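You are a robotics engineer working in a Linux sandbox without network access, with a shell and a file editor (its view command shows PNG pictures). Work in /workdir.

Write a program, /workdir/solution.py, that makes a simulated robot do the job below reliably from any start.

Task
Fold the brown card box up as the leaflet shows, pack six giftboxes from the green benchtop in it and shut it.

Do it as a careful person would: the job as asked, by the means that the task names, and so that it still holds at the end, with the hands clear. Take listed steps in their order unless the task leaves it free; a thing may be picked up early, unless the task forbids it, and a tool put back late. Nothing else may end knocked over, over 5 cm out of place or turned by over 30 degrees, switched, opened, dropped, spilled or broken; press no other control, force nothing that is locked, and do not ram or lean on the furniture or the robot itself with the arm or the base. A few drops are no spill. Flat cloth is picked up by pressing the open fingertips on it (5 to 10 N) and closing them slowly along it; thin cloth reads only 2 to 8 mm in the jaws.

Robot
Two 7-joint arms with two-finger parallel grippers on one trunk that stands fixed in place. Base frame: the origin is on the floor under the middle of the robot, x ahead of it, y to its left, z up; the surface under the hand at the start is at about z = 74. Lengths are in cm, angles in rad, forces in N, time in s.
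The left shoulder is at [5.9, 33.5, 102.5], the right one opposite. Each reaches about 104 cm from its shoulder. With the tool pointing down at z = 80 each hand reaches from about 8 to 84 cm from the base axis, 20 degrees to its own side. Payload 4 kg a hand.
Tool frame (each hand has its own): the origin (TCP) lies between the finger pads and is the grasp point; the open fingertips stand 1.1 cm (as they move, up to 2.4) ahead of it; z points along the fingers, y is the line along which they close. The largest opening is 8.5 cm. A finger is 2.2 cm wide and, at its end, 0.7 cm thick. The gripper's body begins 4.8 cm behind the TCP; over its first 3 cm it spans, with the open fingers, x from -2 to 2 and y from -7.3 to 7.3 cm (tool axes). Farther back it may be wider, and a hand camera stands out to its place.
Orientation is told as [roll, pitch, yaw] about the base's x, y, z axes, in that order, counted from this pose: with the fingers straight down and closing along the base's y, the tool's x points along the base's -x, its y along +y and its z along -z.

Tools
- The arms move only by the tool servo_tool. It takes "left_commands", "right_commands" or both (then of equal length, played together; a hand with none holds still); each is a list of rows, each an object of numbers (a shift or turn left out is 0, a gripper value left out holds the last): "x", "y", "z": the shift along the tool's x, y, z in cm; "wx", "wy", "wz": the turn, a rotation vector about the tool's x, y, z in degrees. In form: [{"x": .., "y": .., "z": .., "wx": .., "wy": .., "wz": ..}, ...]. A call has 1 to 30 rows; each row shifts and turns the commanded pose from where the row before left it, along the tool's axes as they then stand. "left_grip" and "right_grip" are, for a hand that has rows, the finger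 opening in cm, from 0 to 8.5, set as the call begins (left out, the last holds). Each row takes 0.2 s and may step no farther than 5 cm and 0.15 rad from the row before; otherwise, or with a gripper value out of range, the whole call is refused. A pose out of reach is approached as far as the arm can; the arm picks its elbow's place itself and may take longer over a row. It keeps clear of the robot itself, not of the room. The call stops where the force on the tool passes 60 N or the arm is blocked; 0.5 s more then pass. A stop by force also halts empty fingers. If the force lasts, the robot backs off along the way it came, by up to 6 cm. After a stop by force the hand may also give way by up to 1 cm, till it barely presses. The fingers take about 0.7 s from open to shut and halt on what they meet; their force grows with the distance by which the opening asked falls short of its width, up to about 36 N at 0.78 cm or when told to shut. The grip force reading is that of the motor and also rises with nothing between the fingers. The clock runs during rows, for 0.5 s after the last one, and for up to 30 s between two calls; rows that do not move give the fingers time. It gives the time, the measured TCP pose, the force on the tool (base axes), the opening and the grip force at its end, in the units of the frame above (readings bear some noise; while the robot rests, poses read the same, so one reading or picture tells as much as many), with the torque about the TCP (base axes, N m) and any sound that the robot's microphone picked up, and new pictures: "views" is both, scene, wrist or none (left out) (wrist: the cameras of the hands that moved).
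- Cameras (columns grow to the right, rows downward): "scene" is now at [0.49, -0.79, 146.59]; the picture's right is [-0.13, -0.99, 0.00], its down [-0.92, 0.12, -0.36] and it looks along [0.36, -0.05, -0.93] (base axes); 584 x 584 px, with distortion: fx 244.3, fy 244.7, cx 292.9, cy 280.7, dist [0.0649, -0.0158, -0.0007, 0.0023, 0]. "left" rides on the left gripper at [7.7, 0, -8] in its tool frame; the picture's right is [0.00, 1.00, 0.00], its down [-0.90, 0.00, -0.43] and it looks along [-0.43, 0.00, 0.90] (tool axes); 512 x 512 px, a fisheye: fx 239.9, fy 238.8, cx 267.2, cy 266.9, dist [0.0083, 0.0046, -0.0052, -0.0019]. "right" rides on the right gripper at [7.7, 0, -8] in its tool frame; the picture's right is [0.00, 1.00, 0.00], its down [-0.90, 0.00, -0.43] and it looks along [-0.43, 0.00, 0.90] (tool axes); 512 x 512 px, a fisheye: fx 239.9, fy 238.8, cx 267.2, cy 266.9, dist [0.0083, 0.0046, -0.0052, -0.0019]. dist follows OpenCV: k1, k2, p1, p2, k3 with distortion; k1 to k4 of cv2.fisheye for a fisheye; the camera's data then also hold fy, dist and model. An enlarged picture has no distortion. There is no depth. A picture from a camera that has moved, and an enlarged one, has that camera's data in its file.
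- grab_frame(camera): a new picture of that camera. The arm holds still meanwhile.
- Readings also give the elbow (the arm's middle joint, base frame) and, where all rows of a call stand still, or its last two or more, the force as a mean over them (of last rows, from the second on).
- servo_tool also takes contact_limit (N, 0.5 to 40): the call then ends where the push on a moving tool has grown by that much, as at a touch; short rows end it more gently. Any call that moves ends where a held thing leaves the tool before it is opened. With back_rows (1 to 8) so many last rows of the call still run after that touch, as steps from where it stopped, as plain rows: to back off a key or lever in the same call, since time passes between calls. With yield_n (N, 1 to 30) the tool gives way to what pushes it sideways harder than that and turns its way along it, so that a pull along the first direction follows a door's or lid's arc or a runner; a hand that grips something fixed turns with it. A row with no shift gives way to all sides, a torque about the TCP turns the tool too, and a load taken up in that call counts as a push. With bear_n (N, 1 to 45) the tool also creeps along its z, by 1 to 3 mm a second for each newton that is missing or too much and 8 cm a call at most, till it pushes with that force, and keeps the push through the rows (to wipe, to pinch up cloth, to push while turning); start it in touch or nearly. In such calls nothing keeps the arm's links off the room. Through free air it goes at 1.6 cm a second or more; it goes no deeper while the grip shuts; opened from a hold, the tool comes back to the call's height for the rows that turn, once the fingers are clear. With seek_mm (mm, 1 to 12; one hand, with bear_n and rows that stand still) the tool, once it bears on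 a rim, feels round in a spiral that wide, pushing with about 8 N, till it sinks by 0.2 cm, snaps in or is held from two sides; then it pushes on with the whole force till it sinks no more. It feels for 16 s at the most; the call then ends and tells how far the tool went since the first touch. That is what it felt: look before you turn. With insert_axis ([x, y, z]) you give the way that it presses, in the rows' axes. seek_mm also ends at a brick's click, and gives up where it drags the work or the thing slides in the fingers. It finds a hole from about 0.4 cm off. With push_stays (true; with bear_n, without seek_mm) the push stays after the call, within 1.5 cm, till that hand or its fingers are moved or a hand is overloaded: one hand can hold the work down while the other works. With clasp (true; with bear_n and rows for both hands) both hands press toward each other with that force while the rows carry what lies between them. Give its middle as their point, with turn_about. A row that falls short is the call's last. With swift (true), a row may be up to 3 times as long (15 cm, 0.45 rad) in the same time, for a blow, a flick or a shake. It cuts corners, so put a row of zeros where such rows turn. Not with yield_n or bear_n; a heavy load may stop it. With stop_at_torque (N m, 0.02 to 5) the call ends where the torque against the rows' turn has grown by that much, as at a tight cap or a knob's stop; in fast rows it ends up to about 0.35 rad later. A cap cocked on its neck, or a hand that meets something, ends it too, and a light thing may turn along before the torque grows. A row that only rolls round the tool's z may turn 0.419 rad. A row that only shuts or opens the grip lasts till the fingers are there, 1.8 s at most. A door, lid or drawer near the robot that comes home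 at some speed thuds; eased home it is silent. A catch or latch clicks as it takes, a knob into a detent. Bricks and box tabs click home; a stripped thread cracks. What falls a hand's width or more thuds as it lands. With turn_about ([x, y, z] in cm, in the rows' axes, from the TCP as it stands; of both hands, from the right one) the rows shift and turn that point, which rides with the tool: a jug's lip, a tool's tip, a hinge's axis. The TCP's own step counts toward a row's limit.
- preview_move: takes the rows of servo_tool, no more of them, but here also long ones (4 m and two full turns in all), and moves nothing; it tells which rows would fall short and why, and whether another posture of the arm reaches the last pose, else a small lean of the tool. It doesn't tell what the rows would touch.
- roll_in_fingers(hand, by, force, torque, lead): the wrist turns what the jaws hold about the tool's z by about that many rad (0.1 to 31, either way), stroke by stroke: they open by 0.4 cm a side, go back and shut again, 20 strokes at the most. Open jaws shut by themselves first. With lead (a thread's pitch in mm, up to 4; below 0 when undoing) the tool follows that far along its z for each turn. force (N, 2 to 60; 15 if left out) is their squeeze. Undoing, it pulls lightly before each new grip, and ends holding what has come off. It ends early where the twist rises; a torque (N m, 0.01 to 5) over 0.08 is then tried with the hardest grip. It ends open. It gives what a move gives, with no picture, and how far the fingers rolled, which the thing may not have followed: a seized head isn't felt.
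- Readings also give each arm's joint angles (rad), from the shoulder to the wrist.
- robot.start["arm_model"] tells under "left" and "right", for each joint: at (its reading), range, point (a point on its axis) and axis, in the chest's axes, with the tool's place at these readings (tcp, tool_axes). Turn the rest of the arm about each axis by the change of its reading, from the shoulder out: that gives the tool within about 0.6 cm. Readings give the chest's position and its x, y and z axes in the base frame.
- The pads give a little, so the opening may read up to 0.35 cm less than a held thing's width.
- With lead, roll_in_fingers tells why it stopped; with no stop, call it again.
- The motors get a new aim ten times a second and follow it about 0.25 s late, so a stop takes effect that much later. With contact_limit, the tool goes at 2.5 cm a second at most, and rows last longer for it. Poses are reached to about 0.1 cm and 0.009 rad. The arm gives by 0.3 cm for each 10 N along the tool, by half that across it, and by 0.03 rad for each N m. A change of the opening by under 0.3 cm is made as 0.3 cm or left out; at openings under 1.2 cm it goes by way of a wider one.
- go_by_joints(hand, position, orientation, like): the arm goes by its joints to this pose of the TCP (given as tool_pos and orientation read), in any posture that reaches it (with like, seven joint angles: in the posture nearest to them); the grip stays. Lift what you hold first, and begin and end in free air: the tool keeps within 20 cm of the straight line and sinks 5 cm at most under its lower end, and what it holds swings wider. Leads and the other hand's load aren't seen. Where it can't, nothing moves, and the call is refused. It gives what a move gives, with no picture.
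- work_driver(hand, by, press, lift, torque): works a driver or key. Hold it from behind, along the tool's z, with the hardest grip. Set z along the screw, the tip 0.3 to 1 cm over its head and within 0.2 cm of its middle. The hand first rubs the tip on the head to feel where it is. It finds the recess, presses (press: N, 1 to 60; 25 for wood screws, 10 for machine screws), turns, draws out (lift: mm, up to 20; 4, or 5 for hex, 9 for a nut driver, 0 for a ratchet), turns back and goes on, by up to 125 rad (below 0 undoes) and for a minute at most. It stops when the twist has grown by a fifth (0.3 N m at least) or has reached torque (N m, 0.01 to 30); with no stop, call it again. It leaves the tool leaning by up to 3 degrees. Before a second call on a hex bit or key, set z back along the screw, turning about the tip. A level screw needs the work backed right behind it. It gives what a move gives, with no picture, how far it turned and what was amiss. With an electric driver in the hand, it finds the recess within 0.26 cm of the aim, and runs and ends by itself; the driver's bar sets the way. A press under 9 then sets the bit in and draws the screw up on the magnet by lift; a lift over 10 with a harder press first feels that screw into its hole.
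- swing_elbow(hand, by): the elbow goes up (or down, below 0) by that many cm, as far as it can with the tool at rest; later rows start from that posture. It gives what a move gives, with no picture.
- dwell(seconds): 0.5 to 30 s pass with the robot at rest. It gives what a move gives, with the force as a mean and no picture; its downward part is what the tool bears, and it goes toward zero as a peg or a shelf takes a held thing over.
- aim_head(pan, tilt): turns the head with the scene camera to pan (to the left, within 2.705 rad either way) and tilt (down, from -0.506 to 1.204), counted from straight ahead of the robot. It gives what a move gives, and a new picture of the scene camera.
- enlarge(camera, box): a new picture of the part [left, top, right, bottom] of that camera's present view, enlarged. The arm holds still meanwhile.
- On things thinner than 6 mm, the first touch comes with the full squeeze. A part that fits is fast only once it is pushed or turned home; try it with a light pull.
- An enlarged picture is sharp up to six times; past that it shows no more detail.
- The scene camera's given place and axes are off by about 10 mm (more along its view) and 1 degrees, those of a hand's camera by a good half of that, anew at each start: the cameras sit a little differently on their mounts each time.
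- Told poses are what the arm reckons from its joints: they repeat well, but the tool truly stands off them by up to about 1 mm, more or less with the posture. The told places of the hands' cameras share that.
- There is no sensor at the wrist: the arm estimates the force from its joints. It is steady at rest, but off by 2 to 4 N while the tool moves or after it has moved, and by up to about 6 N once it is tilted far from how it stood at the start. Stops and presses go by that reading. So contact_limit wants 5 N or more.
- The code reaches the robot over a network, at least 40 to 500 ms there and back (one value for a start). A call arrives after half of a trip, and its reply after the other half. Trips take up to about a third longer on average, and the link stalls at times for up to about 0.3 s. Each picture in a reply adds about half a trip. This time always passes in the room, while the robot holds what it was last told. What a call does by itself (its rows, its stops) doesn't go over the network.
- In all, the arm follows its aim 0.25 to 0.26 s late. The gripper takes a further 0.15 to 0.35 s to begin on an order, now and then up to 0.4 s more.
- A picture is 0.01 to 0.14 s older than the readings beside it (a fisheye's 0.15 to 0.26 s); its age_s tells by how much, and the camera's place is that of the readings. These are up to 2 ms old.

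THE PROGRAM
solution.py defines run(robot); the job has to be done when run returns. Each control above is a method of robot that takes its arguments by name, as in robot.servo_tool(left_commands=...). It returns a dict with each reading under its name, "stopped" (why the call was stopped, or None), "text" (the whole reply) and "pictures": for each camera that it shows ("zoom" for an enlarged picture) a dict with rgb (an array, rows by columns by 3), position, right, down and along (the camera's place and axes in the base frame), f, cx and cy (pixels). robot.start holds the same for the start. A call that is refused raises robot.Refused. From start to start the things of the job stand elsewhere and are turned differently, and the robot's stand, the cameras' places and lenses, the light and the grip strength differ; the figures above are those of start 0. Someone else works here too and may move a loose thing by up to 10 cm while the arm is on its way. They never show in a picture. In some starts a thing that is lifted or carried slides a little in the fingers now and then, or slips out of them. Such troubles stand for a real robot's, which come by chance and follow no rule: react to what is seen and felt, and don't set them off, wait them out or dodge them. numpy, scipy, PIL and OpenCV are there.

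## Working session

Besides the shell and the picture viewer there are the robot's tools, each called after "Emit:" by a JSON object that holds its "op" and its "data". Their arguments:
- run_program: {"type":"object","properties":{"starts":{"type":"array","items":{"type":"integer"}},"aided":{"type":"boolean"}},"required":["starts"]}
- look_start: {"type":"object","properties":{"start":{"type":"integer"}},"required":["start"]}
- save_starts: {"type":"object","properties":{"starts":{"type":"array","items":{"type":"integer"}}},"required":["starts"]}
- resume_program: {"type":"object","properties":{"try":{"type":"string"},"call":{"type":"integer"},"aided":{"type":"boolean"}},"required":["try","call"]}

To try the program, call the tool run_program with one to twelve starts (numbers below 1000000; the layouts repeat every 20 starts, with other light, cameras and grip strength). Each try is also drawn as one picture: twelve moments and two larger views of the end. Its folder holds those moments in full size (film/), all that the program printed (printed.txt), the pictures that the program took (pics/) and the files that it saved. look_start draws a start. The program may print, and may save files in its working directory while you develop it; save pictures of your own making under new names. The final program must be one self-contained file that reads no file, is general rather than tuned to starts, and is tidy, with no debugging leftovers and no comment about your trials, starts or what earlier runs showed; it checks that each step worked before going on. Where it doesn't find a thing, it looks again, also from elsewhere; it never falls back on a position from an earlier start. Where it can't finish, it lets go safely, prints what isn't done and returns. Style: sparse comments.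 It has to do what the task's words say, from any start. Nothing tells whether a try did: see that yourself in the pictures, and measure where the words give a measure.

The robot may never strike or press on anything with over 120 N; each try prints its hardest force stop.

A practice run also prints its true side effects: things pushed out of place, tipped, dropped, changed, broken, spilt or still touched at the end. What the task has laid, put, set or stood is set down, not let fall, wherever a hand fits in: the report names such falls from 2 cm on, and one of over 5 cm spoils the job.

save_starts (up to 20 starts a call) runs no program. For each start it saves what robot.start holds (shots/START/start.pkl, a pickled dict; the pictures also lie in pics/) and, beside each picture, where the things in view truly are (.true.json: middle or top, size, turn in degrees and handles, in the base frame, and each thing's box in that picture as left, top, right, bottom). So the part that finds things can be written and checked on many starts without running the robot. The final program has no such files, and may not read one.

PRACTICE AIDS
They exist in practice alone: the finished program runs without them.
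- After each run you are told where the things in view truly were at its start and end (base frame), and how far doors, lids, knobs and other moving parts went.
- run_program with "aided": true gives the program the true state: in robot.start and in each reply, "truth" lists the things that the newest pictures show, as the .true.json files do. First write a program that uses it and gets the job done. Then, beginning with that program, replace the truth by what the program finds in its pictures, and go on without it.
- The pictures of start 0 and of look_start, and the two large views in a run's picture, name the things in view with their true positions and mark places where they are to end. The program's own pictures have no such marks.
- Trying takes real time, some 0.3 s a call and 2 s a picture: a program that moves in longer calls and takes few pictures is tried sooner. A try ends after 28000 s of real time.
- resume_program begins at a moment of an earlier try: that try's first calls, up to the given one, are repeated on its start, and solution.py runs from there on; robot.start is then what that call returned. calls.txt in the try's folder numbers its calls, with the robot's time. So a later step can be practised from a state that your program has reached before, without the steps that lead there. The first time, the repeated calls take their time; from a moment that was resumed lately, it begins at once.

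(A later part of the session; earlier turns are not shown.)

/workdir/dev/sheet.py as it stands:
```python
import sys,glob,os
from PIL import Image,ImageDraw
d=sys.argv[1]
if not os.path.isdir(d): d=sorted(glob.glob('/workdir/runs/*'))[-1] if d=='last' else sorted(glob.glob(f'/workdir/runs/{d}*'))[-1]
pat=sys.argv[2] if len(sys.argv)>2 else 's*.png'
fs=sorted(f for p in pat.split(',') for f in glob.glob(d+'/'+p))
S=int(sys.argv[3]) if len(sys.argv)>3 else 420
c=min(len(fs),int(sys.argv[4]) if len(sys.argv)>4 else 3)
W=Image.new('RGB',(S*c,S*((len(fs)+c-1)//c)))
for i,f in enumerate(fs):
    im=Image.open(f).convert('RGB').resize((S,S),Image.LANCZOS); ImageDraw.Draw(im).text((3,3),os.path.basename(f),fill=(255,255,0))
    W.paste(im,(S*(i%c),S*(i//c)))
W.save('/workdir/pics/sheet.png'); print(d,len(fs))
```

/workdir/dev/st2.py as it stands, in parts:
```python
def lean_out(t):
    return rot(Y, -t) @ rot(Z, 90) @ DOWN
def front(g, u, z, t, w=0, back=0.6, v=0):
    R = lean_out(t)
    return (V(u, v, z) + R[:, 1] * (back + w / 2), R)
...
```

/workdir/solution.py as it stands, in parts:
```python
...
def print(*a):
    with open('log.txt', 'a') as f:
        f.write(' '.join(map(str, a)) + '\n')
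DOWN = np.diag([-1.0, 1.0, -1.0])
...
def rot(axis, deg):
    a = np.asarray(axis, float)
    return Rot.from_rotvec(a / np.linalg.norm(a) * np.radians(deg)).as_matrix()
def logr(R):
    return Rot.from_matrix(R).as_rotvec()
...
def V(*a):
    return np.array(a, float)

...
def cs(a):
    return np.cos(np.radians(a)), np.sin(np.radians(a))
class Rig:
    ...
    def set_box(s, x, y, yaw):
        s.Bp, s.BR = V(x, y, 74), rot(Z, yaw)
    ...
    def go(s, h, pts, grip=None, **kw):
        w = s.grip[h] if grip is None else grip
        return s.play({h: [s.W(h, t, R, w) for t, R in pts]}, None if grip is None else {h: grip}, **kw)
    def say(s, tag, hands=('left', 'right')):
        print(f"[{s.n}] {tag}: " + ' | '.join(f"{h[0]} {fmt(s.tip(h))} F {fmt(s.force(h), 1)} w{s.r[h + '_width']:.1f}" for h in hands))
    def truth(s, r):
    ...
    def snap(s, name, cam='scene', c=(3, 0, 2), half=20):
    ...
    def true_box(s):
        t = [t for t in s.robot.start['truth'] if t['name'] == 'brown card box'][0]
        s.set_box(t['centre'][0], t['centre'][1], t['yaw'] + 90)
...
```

```bash
cd /workdir; ls; ls dev runs; cat dev/lib.py
```

```text
__pycache__
dev
pics
runs
shots
solution.py
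start0
t_geo.py
t_rect.py
tools_show.py
dev:
e1.py
e2.py
e3.py
e4.py
e5.py
last.sh
lib.py
mk.sh
r1.py
sheet.py
st1.py
st2.py

runs:
002_start12
003_start0
004_start0
005_start0
006_start0
007_start0
008_start0
009_start0
010_start0
011_start0
012_start0
013_start0
014_start0
015_start0
import numpy as np
from scipy.spatial.transform import Rotation as Rot
from PIL import Image

np.set_printoptions(suppress=True)
def print(*a):
    with open('log.txt', 'a') as f:
        f.write(' '.join(map(str, a)) + '\n')
DOWN = np.diag([-1.0, 1.0, -1.0])
X, Y, Z = np.eye(3)
def rot(axis, deg):
    a = np.asarray(axis, float)
    return Rot.from_rotvec(a / np.linalg.norm(a) * np.radians(deg)).as_matrix()
def logr(R):
    return Rot.from_matrix(R).as_rotvec()
def tip_len(w):
    return -3.3 + np.sqrt(5.75 ** 2 - (w / 2 - 0.57) ** 2)
def V(*a):
    return np.array(a, float)

def fmt(a, n=2):
    return '(' + ' '.join(f'{x:.{n}f}' for x in a) + ')'
def cs(a):
    return np.cos(np.radians(a)), np.sin(np.radians(a))
class Rig:
    def __init__(s, robot):
        s.robot = robot
        s.r = robot.start
        s.cmd = {h: s.pose(h) for h in ('left', 'right')}
        s.grip = {h: float(np.clip(s.r[h + '_width'], 0, 8.5)) for h in s.cmd}
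        s.Bp, s.BR = V(0, 0, 74), np.eye(3)
        s.n = 0
        s.ang = {}
    def pose(s, h):
        return V(*s.r[h + '_tool_pos']), Rot.from_euler('xyz', s.r[h + '_orientation']).as_matrix() @ DOWN
    def set_box(s, x, y, yaw):
        s.Bp, s.BR = V(x, y, 74), rot(Z, yaw)
    def W(s, h, tip, R, w=None):
        Rw = s.BR @ R
        return s.Bp + s.BR @ np.asarray(tip, float) - Rw[:, 2] * tip_len(s.grip[h] if w is None else w), Rw
    def tip(s, h, cmd=False):
        p, R = s.cmd[h] if cmd else s.pose(h)
        return s.BR.T @ (p + R[:, 2] * tip_len(s.grip[h]) - s.Bp)
    def ori(s, h):
        return s.BR.T @ s.cmd[h][1]
    def force(s, h):
        return s.BR.T @ V(*s.r[h + '_force'])
    def dense(s, h, way, step, turn):
        out, (p, R) = [], s.cmd[h]
        for q, Q in way:
            w = logr(R.T @ Q)
            n = max(1, int(np.ceil(max(np.linalg.norm(q - p) / step, np.linalg.norm(w) / turn) - 1e-6)))
            out += [(p + (q - p) * k / n, R @ Rot.from_rotvec(w * k / n).as_matrix()) for k in range(1, n + 1)]
            p, R = q, Q
        return out
    def play(s, ways, grips=None, step=4.0, turn=0.14, **kw):
        grips = grips or {}
        seq = {h: s.dense(h, w, step, turn) for h, w in ways.items()}
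        n = max(map(len, seq.values()))
        for h in seq:
            seq[h] += [seq[h][-1]] * (n - len(seq[h]))
        for i in range(0, n, 30):
            args = dict(kw)
            for h, poses in seq.items():
                rows, (p, R) = [], s.cmd[h]
                for q, Q in poses[i:i + 30]:
                    rows.append(dict(zip(('x', 'y', 'z', 'wx', 'wy', 'wz'), map(float, np.r_[R.T @ (q - p), np.degrees(logr(R.T @ Q))]))))
                    p, R = q, Q
                s.cmd[h] = (p, R)
                args[h + '_commands'] = rows
                if h in grips and i == 0:
                    args[h + '_grip'] = s.grip[h] = float(grips[h])
            s.r = s.robot.servo_tool(**args)
            s.n += 1
            with open('rec.txt', 'a') as f:
                for h in s.cmd:
                    p, R = s.pose(h)
                    f.write(' '.join(map(str, [int(h == 'left'), s.grip[h], *(s.cmd[h][0] - p), *logr(s.cmd[h][1] @ R.T), *s.r[h + '_force'], *s.r[h + '_ft_torque'], *s.r[h + '_joint angles']])) + '\n')
            if s.r['stopped']:
                print('   stopped:', s.r['stopped'][:160])
                for h in seq:
                    s.cmd[h] = s.pose(h)
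                return False
        return True
    def go(s, h, pts, grip=None, **kw):
        w = s.grip[h] if grip is None else grip
        return s.play({h: [s.W(h, t, R, w) for t, R in pts]}, None if grip is None else {h: grip}, **kw)
    def say(s, tag, hands=('left', 'right')):
        print(f"[{s.n}] {tag}: " + ' | '.join(f"{h[0]} {fmt(s.tip(h))} F {fmt(s.force(h), 1)} w{s.r[h + '_width']:.1f}" for h in hands))
    def truth(s, r):
        o, a = '', {}
        for t in r.get('truth', []):
            if t['name'] == 'brown card box':
                c = s.BR.T @ (V(*t['centre']) - s.Bp)
                s.tb = t
                dy = t['yaw'] + 90 - np.degrees(logr(s.BR)[2])
                if np.abs(c - V(0, 0, 0.1)).max() > 0.25 or abs(dy) > 0.5 or t['tilt']: o = f"BOX {fmt(c, 1)} dyaw {dy:.0f} tilt {t['tilt']} "
            elif 'now' in t:
                s.ang[t['name'][15:]] = a[t['name'][15:]] = t['now']
        for tag, names in (('S', ['left side', 'right side']), ('EF', ['left front ear', 'right front ear']), ('EB', ['left back ear', 'right back ear']),
                           ('F', ['front wall', 'wall top', 'inner wall']), ('B', ['back wall', 'lid', 'lid flap']), ('W', ['left lid wing', 'right lid wing'])):
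            if any(abs(a.get(n, 0)) > 0.5 for n in names):
                o += tag + ':' + '/'.join(f'{a[n]:.0f}' if n in a else '?' for n in names) + ' '
        return o
    def look(s, name, cams=('scene',)):
        r = s.play({h: [s.cmd[h]] for h in s.cmd}, views='both')
        for c in cams: Image.fromarray(s.r['pictures'][c]['rgb']).save(f's{s.n:03d}_{name}_{c}.png')
        print(f'[{s.n}] {name}:', s.truth(s.r))
    def snap(s, name, cam='scene', c=(3, 0, 2), half=20):
        if cam == 'scene':
            k = s.robot.start['pictures']['scene']
            d = s.Bp + s.BR @ V(*c) - k['position']
            z = d @ k['along']; x = k['f'] * (d @ k['right']) / z + k['cx']; y = k['f'] * (d @ k['down']) / z + k['cy']; a = k['f'] * half / z
            r = s.robot.enlarge(camera='scene', box=[int(x - a), int(max(0, y - a)), int(x + a), int(y + a)])
            im = r['pictures']['zoom']['rgb']
        else:
            r = s.robot.grab_frame(camera=cam)
            im = r['pictures'][cam]['rgb']
        s.n += 1
        Image.fromarray(im).save(f's{s.n:03d}_{name}.png')
        print(f'[{s.n}] {name}:', s.truth(r))
        return r
    def true_box(s):
        t = [t for t in s.robot.start['truth'] if t['name'] == 'brown card box'][0]
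        s.set_box(t['centre'][0], t['centre'][1], t['yaw'] + 90)
```

```bash
cd /workdir; cat dev/st1.py; cat dev/r1.py; cat dev/st2.py; cat dev/mk.sh dev/last.sh
```

```text
I = np.interp
HAND = {1: 'left', -1: 'right'}
def at(u, v, z):
    return V(u, v, z)
def rise(g, h, z=9):
    t = g.tip(h, True)
    g.go(h, [(V(t[0], t[1], z), g.ori(h))])
def hold(g, sg, u=0, v=4, R=None):
    R = rot(X, -20 * sg) @ DOWN if R is None else R
    h = HAND[sg]
    g.go(h, [((u, sg * v, 8), R), ((u, sg * v, 1.2), R)])
    g.go(h, [((u, sg * v, -0.8), R)], step=0.5)
def fold_side(g, sg, top=142):
    h = HAND[sg]
    def arc(a, r, tilt, N=0, dz=0):
        c, s = cs(a)
        R = rot(X, -tilt * sg) @ DOWN
        return (V(0, sg * (10.15 + r * c + 0.125 * s - 0.06 * N * c), 0.125 + r * s - 0.125 * c - 0.03 * N * s + dz) + sg * R[:, 1] * 0.6, R)
    g.go(h, [((0, sg * 15.3, 8), DOWN), ((0, sg * 15.3, 1), DOWN)])
    g.go(h, [((0, sg * 15.1, -0.1), DOWN), ((0, sg * 13.7, -0.1), DOWN)], step=0.4)
    g.go(h, [arc(a, 3.9, I(a, [8, 30], [0, 20]), 15, I(a, [0, 20, 60], [-0.1, -0.15, -0.3])) for a in np.linspace(2, 52, 24)])
    R = arc(0, 0, 20)[1]
    g.go(h, [arc(40, 4.0, 20), ((0, sg * 15.6, 1.6), R), ((0, sg * 15.4, 0.4), R)], step=0.7)
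    g.go(h, [((0, sg * 14.3, 0.4), R)] + [arc(a, I(a, [20, 60, 90], [3.3, 3.2, 3.3]), I(a, [20, 45], [20, 30]), 0, I(a, [20, 60, 80], [-0.45, -0.3, 0])) for a in range(20, 61, 4)], step=0.4)
    g.go(h, [arc(a, 3.3, I(a, [90, 130], [30, 20]), 0, I(a, [20, 60, 80], [-0.45, -0.3, 0])) for a in np.linspace(65, top, 16)])
    for _ in range(1 if sg < 0 else 2): g.robot.dwell(seconds=10 if sg < 0 else 30); g.n += 1
    p, R = arc(90, 3.3, 20)
    g.go(h, [arc(a, 3.3, 20) for a in np.linspace(top, 90, 7)] + [(p + V(0, 3 * sg, 0), R), (p + V(0, 3 * sg, 5), R)])
    g.snap('rest', h)
def fold_ear(g, sg, su, gap=1.6):
    h = HAND[sg]; w = 5.0
    def arc(a):
        c, s = cs(a)
        e, n = V(su * c, -sg * s, 0), V(su * s, sg * c, 0)
        corner = V(su * 6.85, sg * 10.9, 2.5) + 2.6 * e + 0.125 * n
        off = V(su * 1.1 * np.clip(s * 3, -1, 1), sg * I(a, [70, 110], [1.4, 0]), 0)
        return (corner + off + V(0, sg * w / 2, 0), DOWN)
    p = arc(-20)[0]
    g.go(h, [(p + V(0, 0, 4), DOWN)], grip=w)
    g.go(h, [(p, DOWN)] + [arc(a) for a in np.linspace(-10, 125, 15)] + [(V(su * 4.4, sg * 10.9, 2.5), DOWN)], step=1.5)
    g.go(h, [(V(su * 4.4, sg * 10.4, 2.0), DOWN)] * 5, grip=gap)
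    g.go(h, [(V(su * 4.4, sg * 10.4, 2.5), DOWN)] * 2, grip=w)
    g.go(h, [arc(a) for a in np.linspace(125, 65, 7)] + [(arc(65)[0] + V(0, 0, 4.5), DOWN)], step=1.5)
    g.snap('rest', h)
def stage1(g):
    g.play({h: [g.W(h, (0, sg * 14, 10), DOWN, 0)] for sg, h in HAND.items()}, {'left': 0, 'right': 0})
    hold(g, -1); fold_side(g, 1)
    rise(g, 'right'); g.go('right', [((0, -15.3, 9), DOWN)])
    hold(g, 1); fold_side(g, -1)
    fold_ear(g, -1, -1); fold_ear(g, -1, 1)
    rise(g, 'left'); g.go('left', [((0, 14, 9), DOWN)])
    g.go('right', [((0, -8, 9), DOWN)], grip=0)
    hold(g, -1)
    fold_ear(g, 1, 1); fold_ear(g, 1, -1)
    rise(g, 'right')
    g.snap('all')
    g.play({h: [g.W(h, (0, sg * 18, 14), DOWN, 0)] for sg, h in HAND.items()}, {'left': 0}, views='both')
    print(g.n, g.truth(g.r))
def run(robot):
    g = Rig(robot); g.true_box()
    stage1(g)
def lean_out(t):
    return rot(Y, -t) @ rot(Z, 90) @ DOWN
def front(g, u, z, t, w=0, back=0.6, v=0):
    R = lean_out(t)
    return (V(u, v, z) + R[:, 1] * (back + w / 2), R)
def stage2a(g):
    h = 'left'
    RH = rot(X, 20) @ rot(Y, 15) @ DOWN
    g.go('right', [((4, -4, 12), RH)], grip=0)
    g.go('right', [((4, -4, 1.2), RH)])
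    g.go('right', [((4, -4, 0.5), RH), ((3.65, -4.35, -0.5), RH)], step=0.5)
    g.go(h, [((-14, 6, 12), lean_out(0)), front(g, -16.3, 6, 0), front(g, -16.3, 1, 0)])
    g.go(h, [front(g, -16.1, -0.1, 0), front(g, -14.95, -0.1, 0)], step=0.4); g.say('pre')
    g.snap('pre', h)
    def arc(a):
        c, s = cs(a)
        r = I(a, [0, 15, 30, 60], [7.8, 7.4, 7.0, 6.7])
        return front(g, -7.15 - r * c, -0.1 + (r + 0.3) * s, I(a, [4, 20], [0, 35]))
    for lo in (0, 15, 30, 45):
        g.go(h, [arc(a) for a in np.linspace(lo + 1.5, lo + 15, 10)]); g.say(f'a{lo + 15}', (h,))
        g.snap('a', 'right')
    g.go(h, [front(g, -14, 6, 35), front(g, -17, 4, 35)], step=0.7)
    g.look('rel', ('right', 'left'))
def run(robot):
    g = Rig(robot); g.true_box()
    stage2a(g)
#!/bin/bash
cd /workdir; cat dev/lib.py "$@" > solution.py; python3 -m py_compile solution.py
#!/bin/bash
cd /workdir; d=$(ls -d runs/* | tail -1); echo $d; cat $d/log.txt; tail -5 $d/printed.txt; python3 dev/sheet.py last "${1:-s*.png}" ${2:-400} ${3:-3}
```

```bash
cd /workdir; dev/last.sh; tail -20 runs/015_start0/calls.txt | cut -c1-200; ls pics runs/015_start0
```

```text
runs/015_start0
[5] pre: l (-15.99 -0.04 0.02) F (-7.8 0.5 4.7) w0.0 | r (3.89 -4.01 0.48) F (-0.2 -1.3 21.6) w0.0
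[6] pre: S:?/75 EF:85/87 EB:?/87 
[7] a15: l (-15.24 0.11 1.64) F (-8.3 1.3 0.1) w0.0
[8] a: BOX (0.3 0.0 0.1) dyaw 0 tilt 0 S:?/75 EF:85/87 EB:?/87 F:6/7/6 
[9] a30: l (-14.29 0.02 3.21) F (-12.0 1.0 4.3) w0.0
[10] a: BOX (0.4 0.0 0.1) dyaw 0 tilt 0 S:?/75 EF:85/87 EB:?/87 F:10/16/14 
[11] a45: l (-12.67 0.03 4.60) F (-4.3 -1.2 2.4) w0.0
[12] a: BOX (0.4 0.0 0.1) dyaw 0 tilt 0 S:?/75 EF:85/87 EB:?/87 F:11/43/14 
[13] a60: l (-11.14 0.01 5.58) F (-2.3 -0.8 -0.1) w0.0
[14] a: BOX (0.4 0.0 0.1) dyaw 0 tilt 0 S:?/75 EF:85/87 EB:?/87 F:19/55/12 
[16] rel: BOX (0.4 0.0 0.1) dyaw 0 tilt 0 S:?/75 EF:?/87 EB:88/87 F:4/26/0 
/workdir/runs/015_start0 7
55 187.9 s grab_frame
56 189.5 s servo_tool
57 189.7 s enlarge
58 191.6 s servo_tool
59 193.5 s servo_tool
60 194.8 s servo_tool
61 196.6 s servo_tool
62 200.6 s servo_tool
63 202.5 s servo_tool
64 202.8 s grab_frame
65 205.8 s servo_tool
66 206.0 s grab_frame
67 211.5 s servo_tool
68 211.7 s grab_frame
69 214.8 s servo_tool
70 215.0 s grab_frame
71 218.0 s servo_tool
72 218.2 s grab_frame
73 221.6 s servo_tool
74 222.6 s servo_tool
pics:
all0.png
all1.png
leaf.png
rect.png
sheet.png

runs/015_start0:
calls.txt
film
film.png
log.txt
pics
printed.txt
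rec.txt
s006_pre.png
s008_a.png
s010_a.png
s012_a.png
s014_a.png
s016_rel_left.png
s016_rel_right.png
solution.py
```

View /workdir/start0/pics/000_scene.png

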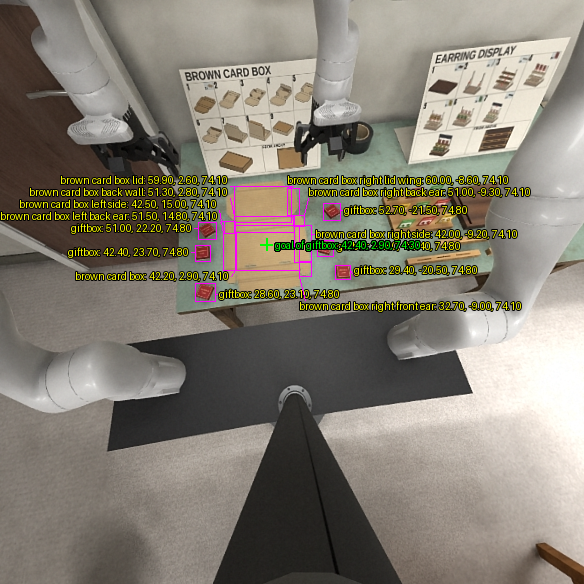

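View /workdir/pics/leaf.png

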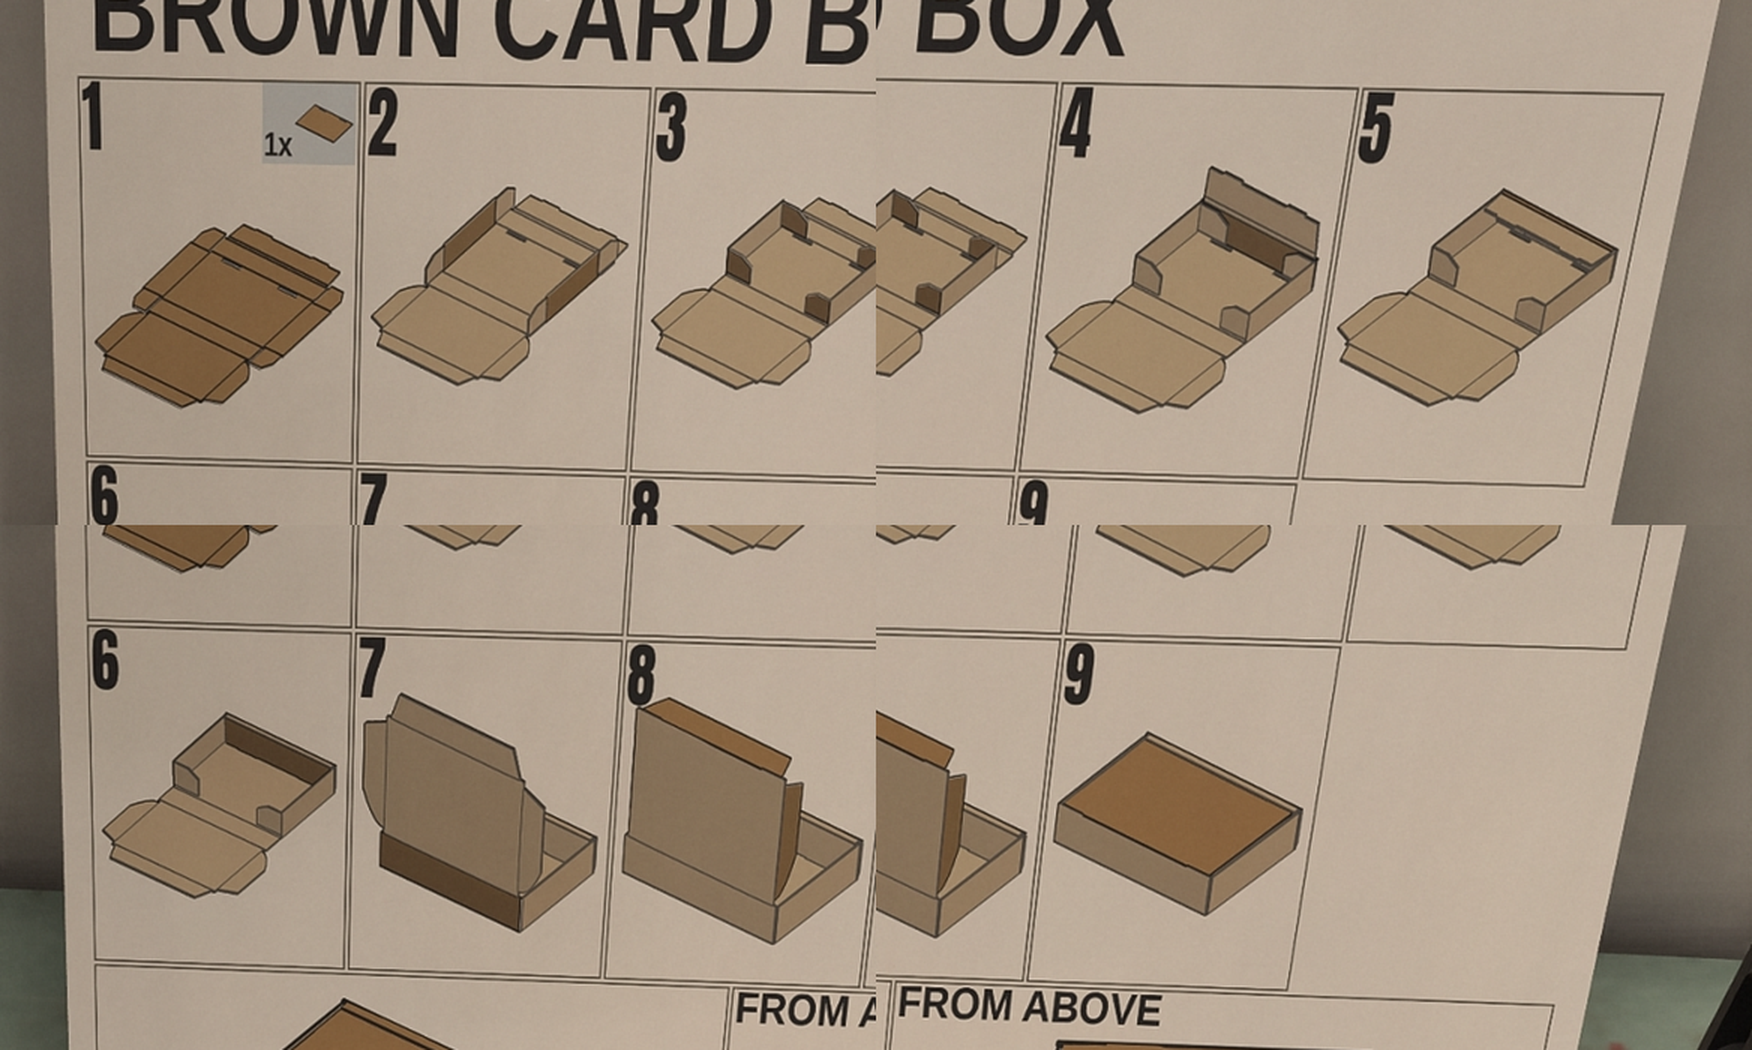

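View /workdir/pics/sheet.png

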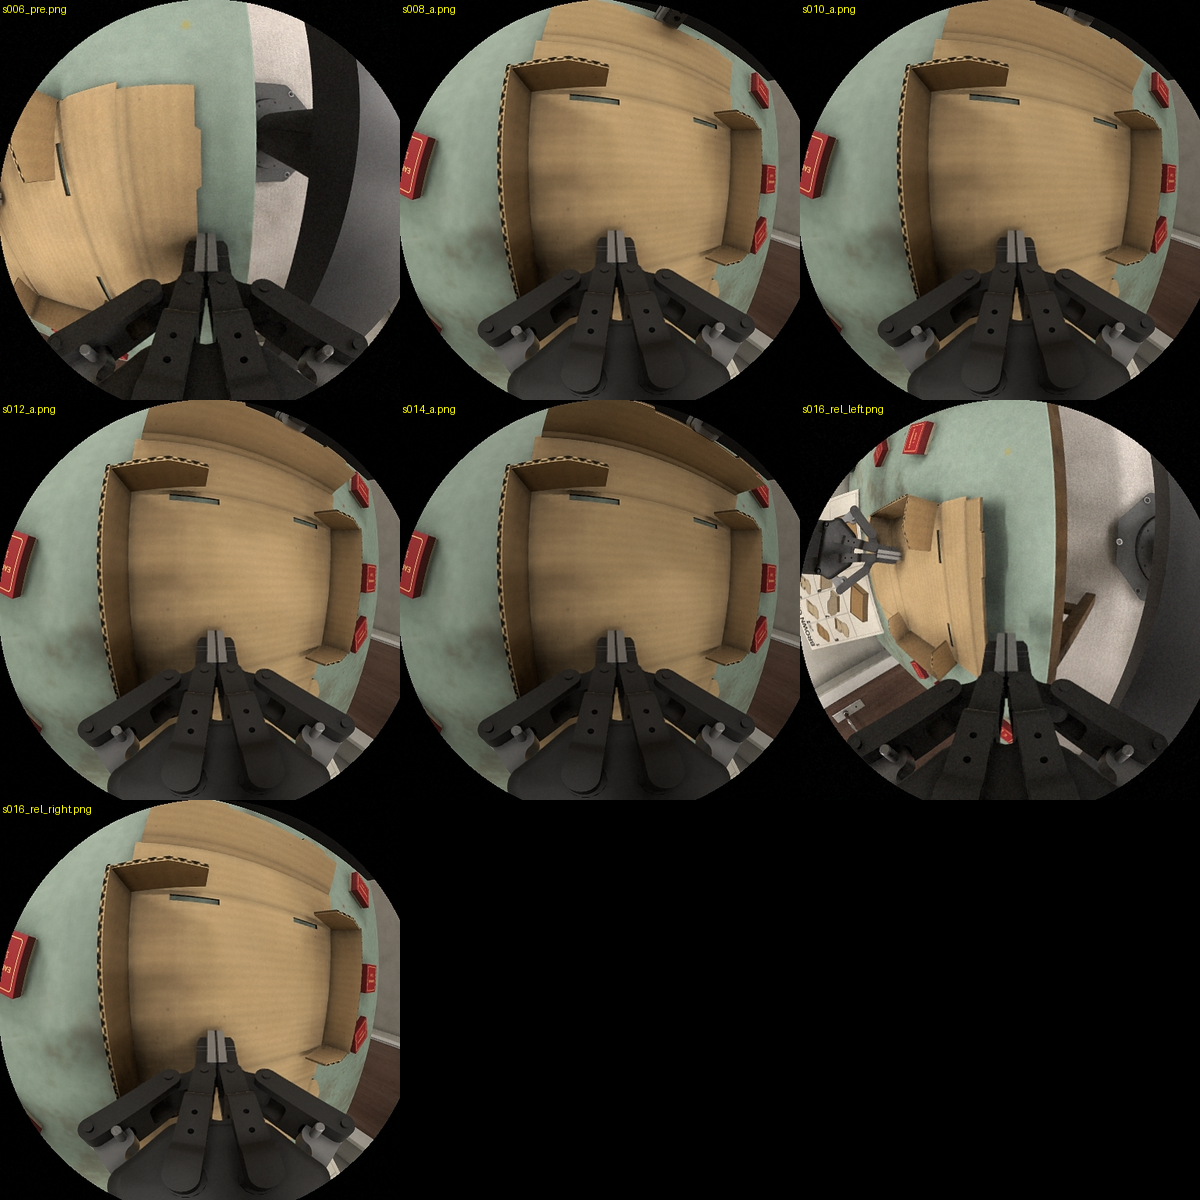

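```bash
cd /workdir; cat > dev/st2b.py <<'EOF'
def lead(g, u, z, t, w):
    # pad-side corner of the leading finger at (u, z)
    R = lean_out(t)
    return (V(u, 0, z) + R[:, 1] * (w / 2), R)
def stage2b(g):
    h = 'left'
    g.go(h, [front(g, -16.5, 1.2, 35)], step=1)
    g.go(h, [front(g, u, z, 35) for u, z in ((-13, 1.2), (-11, 1.4))], step=0.4); g.say('p1', (h,)); g.snap('a', 'right')
    g.go(h, [front(g, u, z, 35) for u, z in ((-9.5, 2.1), (-8.3, 2.7))], step=0.4); g.say('p2', (h,)); g.snap('a', 'right')
    g.go(h, [front(g, u, z, 35) for u, z in ((-7.1, 3.0),)], step=0.4); g.say('p3', (h,)); g.snap('a', 'right')
    g.robot.dwell(seconds=10)
    g.go(h, [front(g, u, z, 30) for u, z in ((-10, 3.0), (-12, 5))], step=0.7); g.snap('rel', 'right')
    w = 4.2
    g.go(h, [lead(g, -12.5, 6.5, 25, w)] * 3, grip=w)
    def arc(th):
        c, s = cs(th)
        return lead(g, -7.15 + 3.7 * s - 0.7 * c, 4.07 + 3.7 * c + 0.2 * s, 22, w)
    g.go(h, [lead(g, -8, 7.5, 25, w), arc(20), arc(30)], step=0.5); g.say('t30', (h,)); g.snap('b', 'right')
    for lo in (30, 60):
        g.go(h, [arc(a) for a in np.linspace(lo + 5, lo + 30, 6)], step=0.5); g.say(f't{lo + 30}', (h,)); g.snap('b', 'right')
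    g.go(h, [lead(g, -3.3, 3.2, 10, w)], step=0.3); g.say('d1', (h,)); g.snap('c', 'right')
    g.go(h, [lead(g, -4.0, 2.2, 0, 3.3)], grip=3.3, step=0.3); g.say('d2', (h,)); g.snap('c', 'right')
    g.go(h, [lead(g, -5.0, 1.6, 0, 2.3)], grip=2.3, step=0.3); g.say('d3', (h,)); g.snap('c', 'right')
    g.go(h, [lead(g, -6.0, 1.3, 0, 1.3)], grip=1.3, step=0.3); g.say('d4', (h,)); g.snap('c', 'right'); print(g.r['text'][-300:])
    g.go(h, [lead(g, -6.5, 1.3, 0, 0.6)], grip=0.6, step=0.3); g.say('d5', (h,)); print(g.r['text']); g.snap('c', 'right')
def run(robot):
    g = Rig(robot); g.true_box(); g.set_box(42.2, 2.9, np.degrees(logr(g.BR)[2]))
    print(g.truth(robot.start), g.Bp)
    g.true_box(); print(g.Bp)
    RH = rot(X, 20) @ rot(Y, 15) @ DOWN
    stage2b(g)
EOF
sed -i 's/; g.set_box(42.2.*$//' dev/st2b.py
dev/mk.sh dev/st1.py dev/st2.py dev/st2b.py; grep -n "def run" solution.py
```

```text
207:def run(robot):
235:def run(robot):
```

Emit:
{"op": "resume_program", "data": {"try": "runs/015_start0", "call": 74, "aided": true}}

```text
start 0: the program ran to its end; ended at 269 s after 27 calls; force stops 0; side effects: order box is still touched; order box front is still touched; order box inner is still touched; picture: runs/016_start0/film.png
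truly, at the start (base frame, cm): brown card box middle [42.2, 2.9, 74.1], turned -91.0 degrees; giftbox middle [28.6, 23.1, 74.8], turned -115.0 degrees; brown card box inside top [42.4, 2.9, 74.3], turned -91.0 degrees; giftbox middle [42.4, 23.7, 74.8], turned -90.0 degrees; giftbox middle [52.7, -21.5, 74.8], turned -63.0 degrees; giftbox middle [29.4, -20.5, 74.8], turned -96.0 degrees; giftbox middle [51.0, 22.2, 74.8], turned -61.0 degrees; giftbox middle [38.8, -16.4, 74.8], turned -116.0 degrees; brown card box right back ear middle [51.0, -9.3, 74.1], turned to 0.0 degrees (shut 90.0, open 0.0); brown card box right lid wing middle [60.0, -8.6, 74.1], turned to 0.0 degrees (shut 90.0, open 0.0); brown card box right side middle [42.0, -9.2, 74.1], turned to 0.0 degrees (shut 90.0, open 0.0); brown card box left back ear middle [51.5, 14.8, 74.1], turned to 0.0 degrees (shut 90.0, open 0.0); brown card box left side middle [42.5, 15.0, 74.1], turned to 0.0 degrees (shut 90.0, open 0.0); brown card box back wall middle [51.3, 2.8, 74.1], turned to -0.0 degrees (shut 90.0, open 0.0); brown card box lid middle [59.9, 2.6, 74.1], turned to 0.0 degrees (shut 90.0, open 0.0); brown card box right front ear middle [32.7, -9.0, 74.1], turned to 0.0 degrees (shut 90.0, open 0.0)
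truly, at the end (base frame, cm): brown card box middle [43.2, 3.0, 74.1], turned -94.0 degrees; giftbox middle [28.6, 23.1, 74.8], turned -115.0 degrees; brown card box inside top [43.3, 3.0, 74.3], turned -94.0 degrees; giftbox middle [42.4, 23.7, 74.8], turned -90.0 degrees; giftbox middle [52.7, -21.5, 74.8], turned -63.0 degrees; giftbox middle [29.4, -20.5, 74.8], turned -96.0 degrees; giftbox middle [51.0, 22.2, 74.8], turned -61.0 degrees; giftbox middle [38.8, -16.4, 74.8], turned -116.0 degrees; brown card box wall top middle [36.3, 3.5, 78.3], turned to 50.0 degrees (shut 90.0, open 0.0); brown card box inner wall middle [36.8, 3.4, 76.6], turned to 122.2 degrees (shut 90.0, open 0.0); brown card box front wall middle [36.0, 3.5, 76.1], turned to 90.5 degrees (shut 90.0, open 0.0); brown card box right back ear middle [49.5, -5.6, 76.2], turned to 87.1 degrees (shut 90.0, open 0.0); brown card box right side middle [42.4, -7.3, 76.1], turned to 86.2 degrees (shut 90.0, open 0.0); brown card box back wall middle [52.3, 2.3, 74.2], turned to 0.0 degrees (shut 90.0, open 0.0); brown card box right front ear middle [35.8, -4.4, 76.2], turned to 89.8 degrees (shut 90.0, open 0.0); brown card box left front ear middle [36.9, 11.3, 76.2], turned to 89.8 degrees (shut 90.0, open 0.0)
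truly, parts that move: brown card box right back ear turns from 90 (shut) to 0 (open) degrees: 0 at the start, 0 to 87.1 on the way, 87.1 at the end; brown card box right lid wing turns from 90 (shut) to 0 (open) degrees: 0 at the start, 0 to 0 on the way, 0 at the end; brown card box right side turns from 90 (shut) to 0 (open) degrees: 0 at the start, 0 to 86.2 on the way, 86.2 at the end; brown card box left back ear turns from 90 (shut) to 0 (open) degrees: 0 at the start, 0 to 88 on the way, 88 at the end; brown card box left side turns from 90 (shut) to 0 (open) degrees: 0 at the start, 0 to 77.4 on the way, 77.4 at the end; brown card box back wall turns from 90 (shut) to 0 (open) degrees: -0 at the start, -0 to -0 on the way, 0 at the end; brown card box lid turns from 90 (shut) to 0 (open) degrees: 0 at the start, 0 to 0 on the way, -0 at the end; brown card box right front ear turns from 90 (shut) to 0 (open) degrees: 0 at the start, 0 to 103.2 on the way, 89.8 at the end
```

```bash
cd /workdir; dev/last.sh 's*.png' 380 4
```

```text
runs/016_start0
S:?/75 EF:?/87 EB:88/87 F:4/26/0  [43.  3. 74.]
[43.  3. 74.]
[2] p1: l (-11.86 0.10 1.04) F (-8.1 -1.5 1.2) w0.0
[3] a: BOX (0.0 0.0 0.1) dyaw -1 tilt 0 S:?/75 EF:85/87 EB:?/87 F:20/43/4 
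[4] p2: l (-9.25 -0.03 2.73) F (-10.1 -0.1 11.3) w0.0
[5] a: BOX (0.3 0.0 0.1) dyaw -1 tilt 0 S:?/75 EF:85/87 EB:?/87 F:65/16/-4 
[6] p3: l (-7.60 -0.04 2.97) F (-2.9 -2.2 6.1) w0.0
[7] a: BOX (0.3 0.0 0.1) dyaw -1 tilt 0 S:?/75 EF:89/89 EB:?/87 F:88/14/-0 
[9] rel: BOX (0.3 0.0 0.1) dyaw -1 tilt 0 S:?/75 EF:85/88 EB:?/87 F:51/17/-0 
[11] t30: l (-7.88 -0.02 6.61) F (-0.3 -1.2 2.0) w4.2
[12] b: BOX (0.2 0.0 0.1) dyaw -1 tilt 0 S:?/75 EF:88/89 EB:?/87 F:86/30/4 
[13] t60: l (-6.19 0.03 5.50) F (-1.1 -0.3 5.2) w4.2
[14] b: BOX (0.2 0.0 0.1) dyaw -1 tilt 0 S:?/75 EF:106/103 EB:?/87 F:94/41/9 
[15] t90: l (-5.29 -0.01 3.95) F (-0.3 -0.1 9.7) w4.3
[16] b: BOX (0.2 0.0 0.1) dyaw -1 tilt 0 S:?/76 EF:103/101 EB:?/87 F:93/34/51 
[17] d1: l (-4.95 -0.04 3.58) F (2.1 0.9 13.7) w4.4
[18] c: BOX (0.2 0.0 0.1) dyaw -1 tilt 0 S:?/78 EF:100/99 EB:?/87 F:92/30/68 
[19] d2: l (-5.39 -0.00 3.01) F (-0.6 1.9 17.6) w3.6
[20] c: BOX (0.2 0.0 0.1) dyaw -1 tilt 0 S:?/80 EF:93/93 EB:?/87 F:91/25/97 
[21] d3: l (-5.84 -0.01 2.65) F (0.0 3.8 22.8) w2.5
[22] c: BOX (0.2 0.0 0.1) dyaw -1 tilt 0 S:?/82 EF:93/93 EB:?/87 F:91/34/102 
[23] d4: l (-6.09 -0.07 2.15) F (5.6 3.3 18.2) w2.2
[24] c: BOX (0.2 0.0 0.1) dyaw -1 tilt 0 S:?/84 EF:89/89 EB:?/87 F:89/40/111 
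t angles: [-0.03, 1.042, -0.761, 1.566, 0.312, 0.771, 2.461]
right_elbow: [42.1, -34.79, 124.1]
left joints allow a turn about the tool's z of: [3.316, -4.887]
chest position: [-0.02, -0.01, 102.5]
chest axes: [[1.0, 0.0, 0.0003], [0.0, 1.0, 0.0], [-0.0003, 0.0, 1.0]]
head pan, tilt: [-0.129, 1.201]
[25] d5: l (-6.41 -0.07 1.74) F (4.3 1.2 9.1) w1.4
t: 268.3
left_tool_pos: [36.57, 3.29, 78.18]
left_orientation: [-0.009, 0.01, 1.51]
left_force: [4.4, 1.0, 9.1]
left_ft_torque: [-0.01, 0.26, -0.25]
left_width: 1.44
left_gripper_force: 24.1
left_joint angles: [0.415, 0.731, -0.52, 1.916, 0.59, 0.635, 0.325]
left_elbow: [31.82, 22.31, 134.0]
right_tool_pos: [47.15, -2.17, 76.68]
right_orientation: [0.363, 0.227, 0.035]
right_force: [2.8, -1.4, 20.2]
right_ft_torque: [-0.02, -0.46, -0.14]
right_width: 0.0
right_gripper_force: 27.8
right_joint angles: [-0.028, 1.042, -0.761, 1.566, 0.312, 0.771, 2.463]
right_elbow: [42.1, -34.79, 124.1]
left joints allow a turn about the tool's z of: [3.316, -4.887]
chest position: [-0.01, -0.01, 102.5]
chest axes: [[1.0, 0.0, 0.0002], [0.0, 1.0, 0.0], [-0.0002, 0.0, 1.0]]
head pan, tilt: [-0.129, 1.201]
[26] c: BOX (0.2 0.0 0.1) dyaw -1 tilt 0 S:?/86 EF:90/90 EB:?/87 F:90/49/121 
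/workdir/runs/016_start0 12
```

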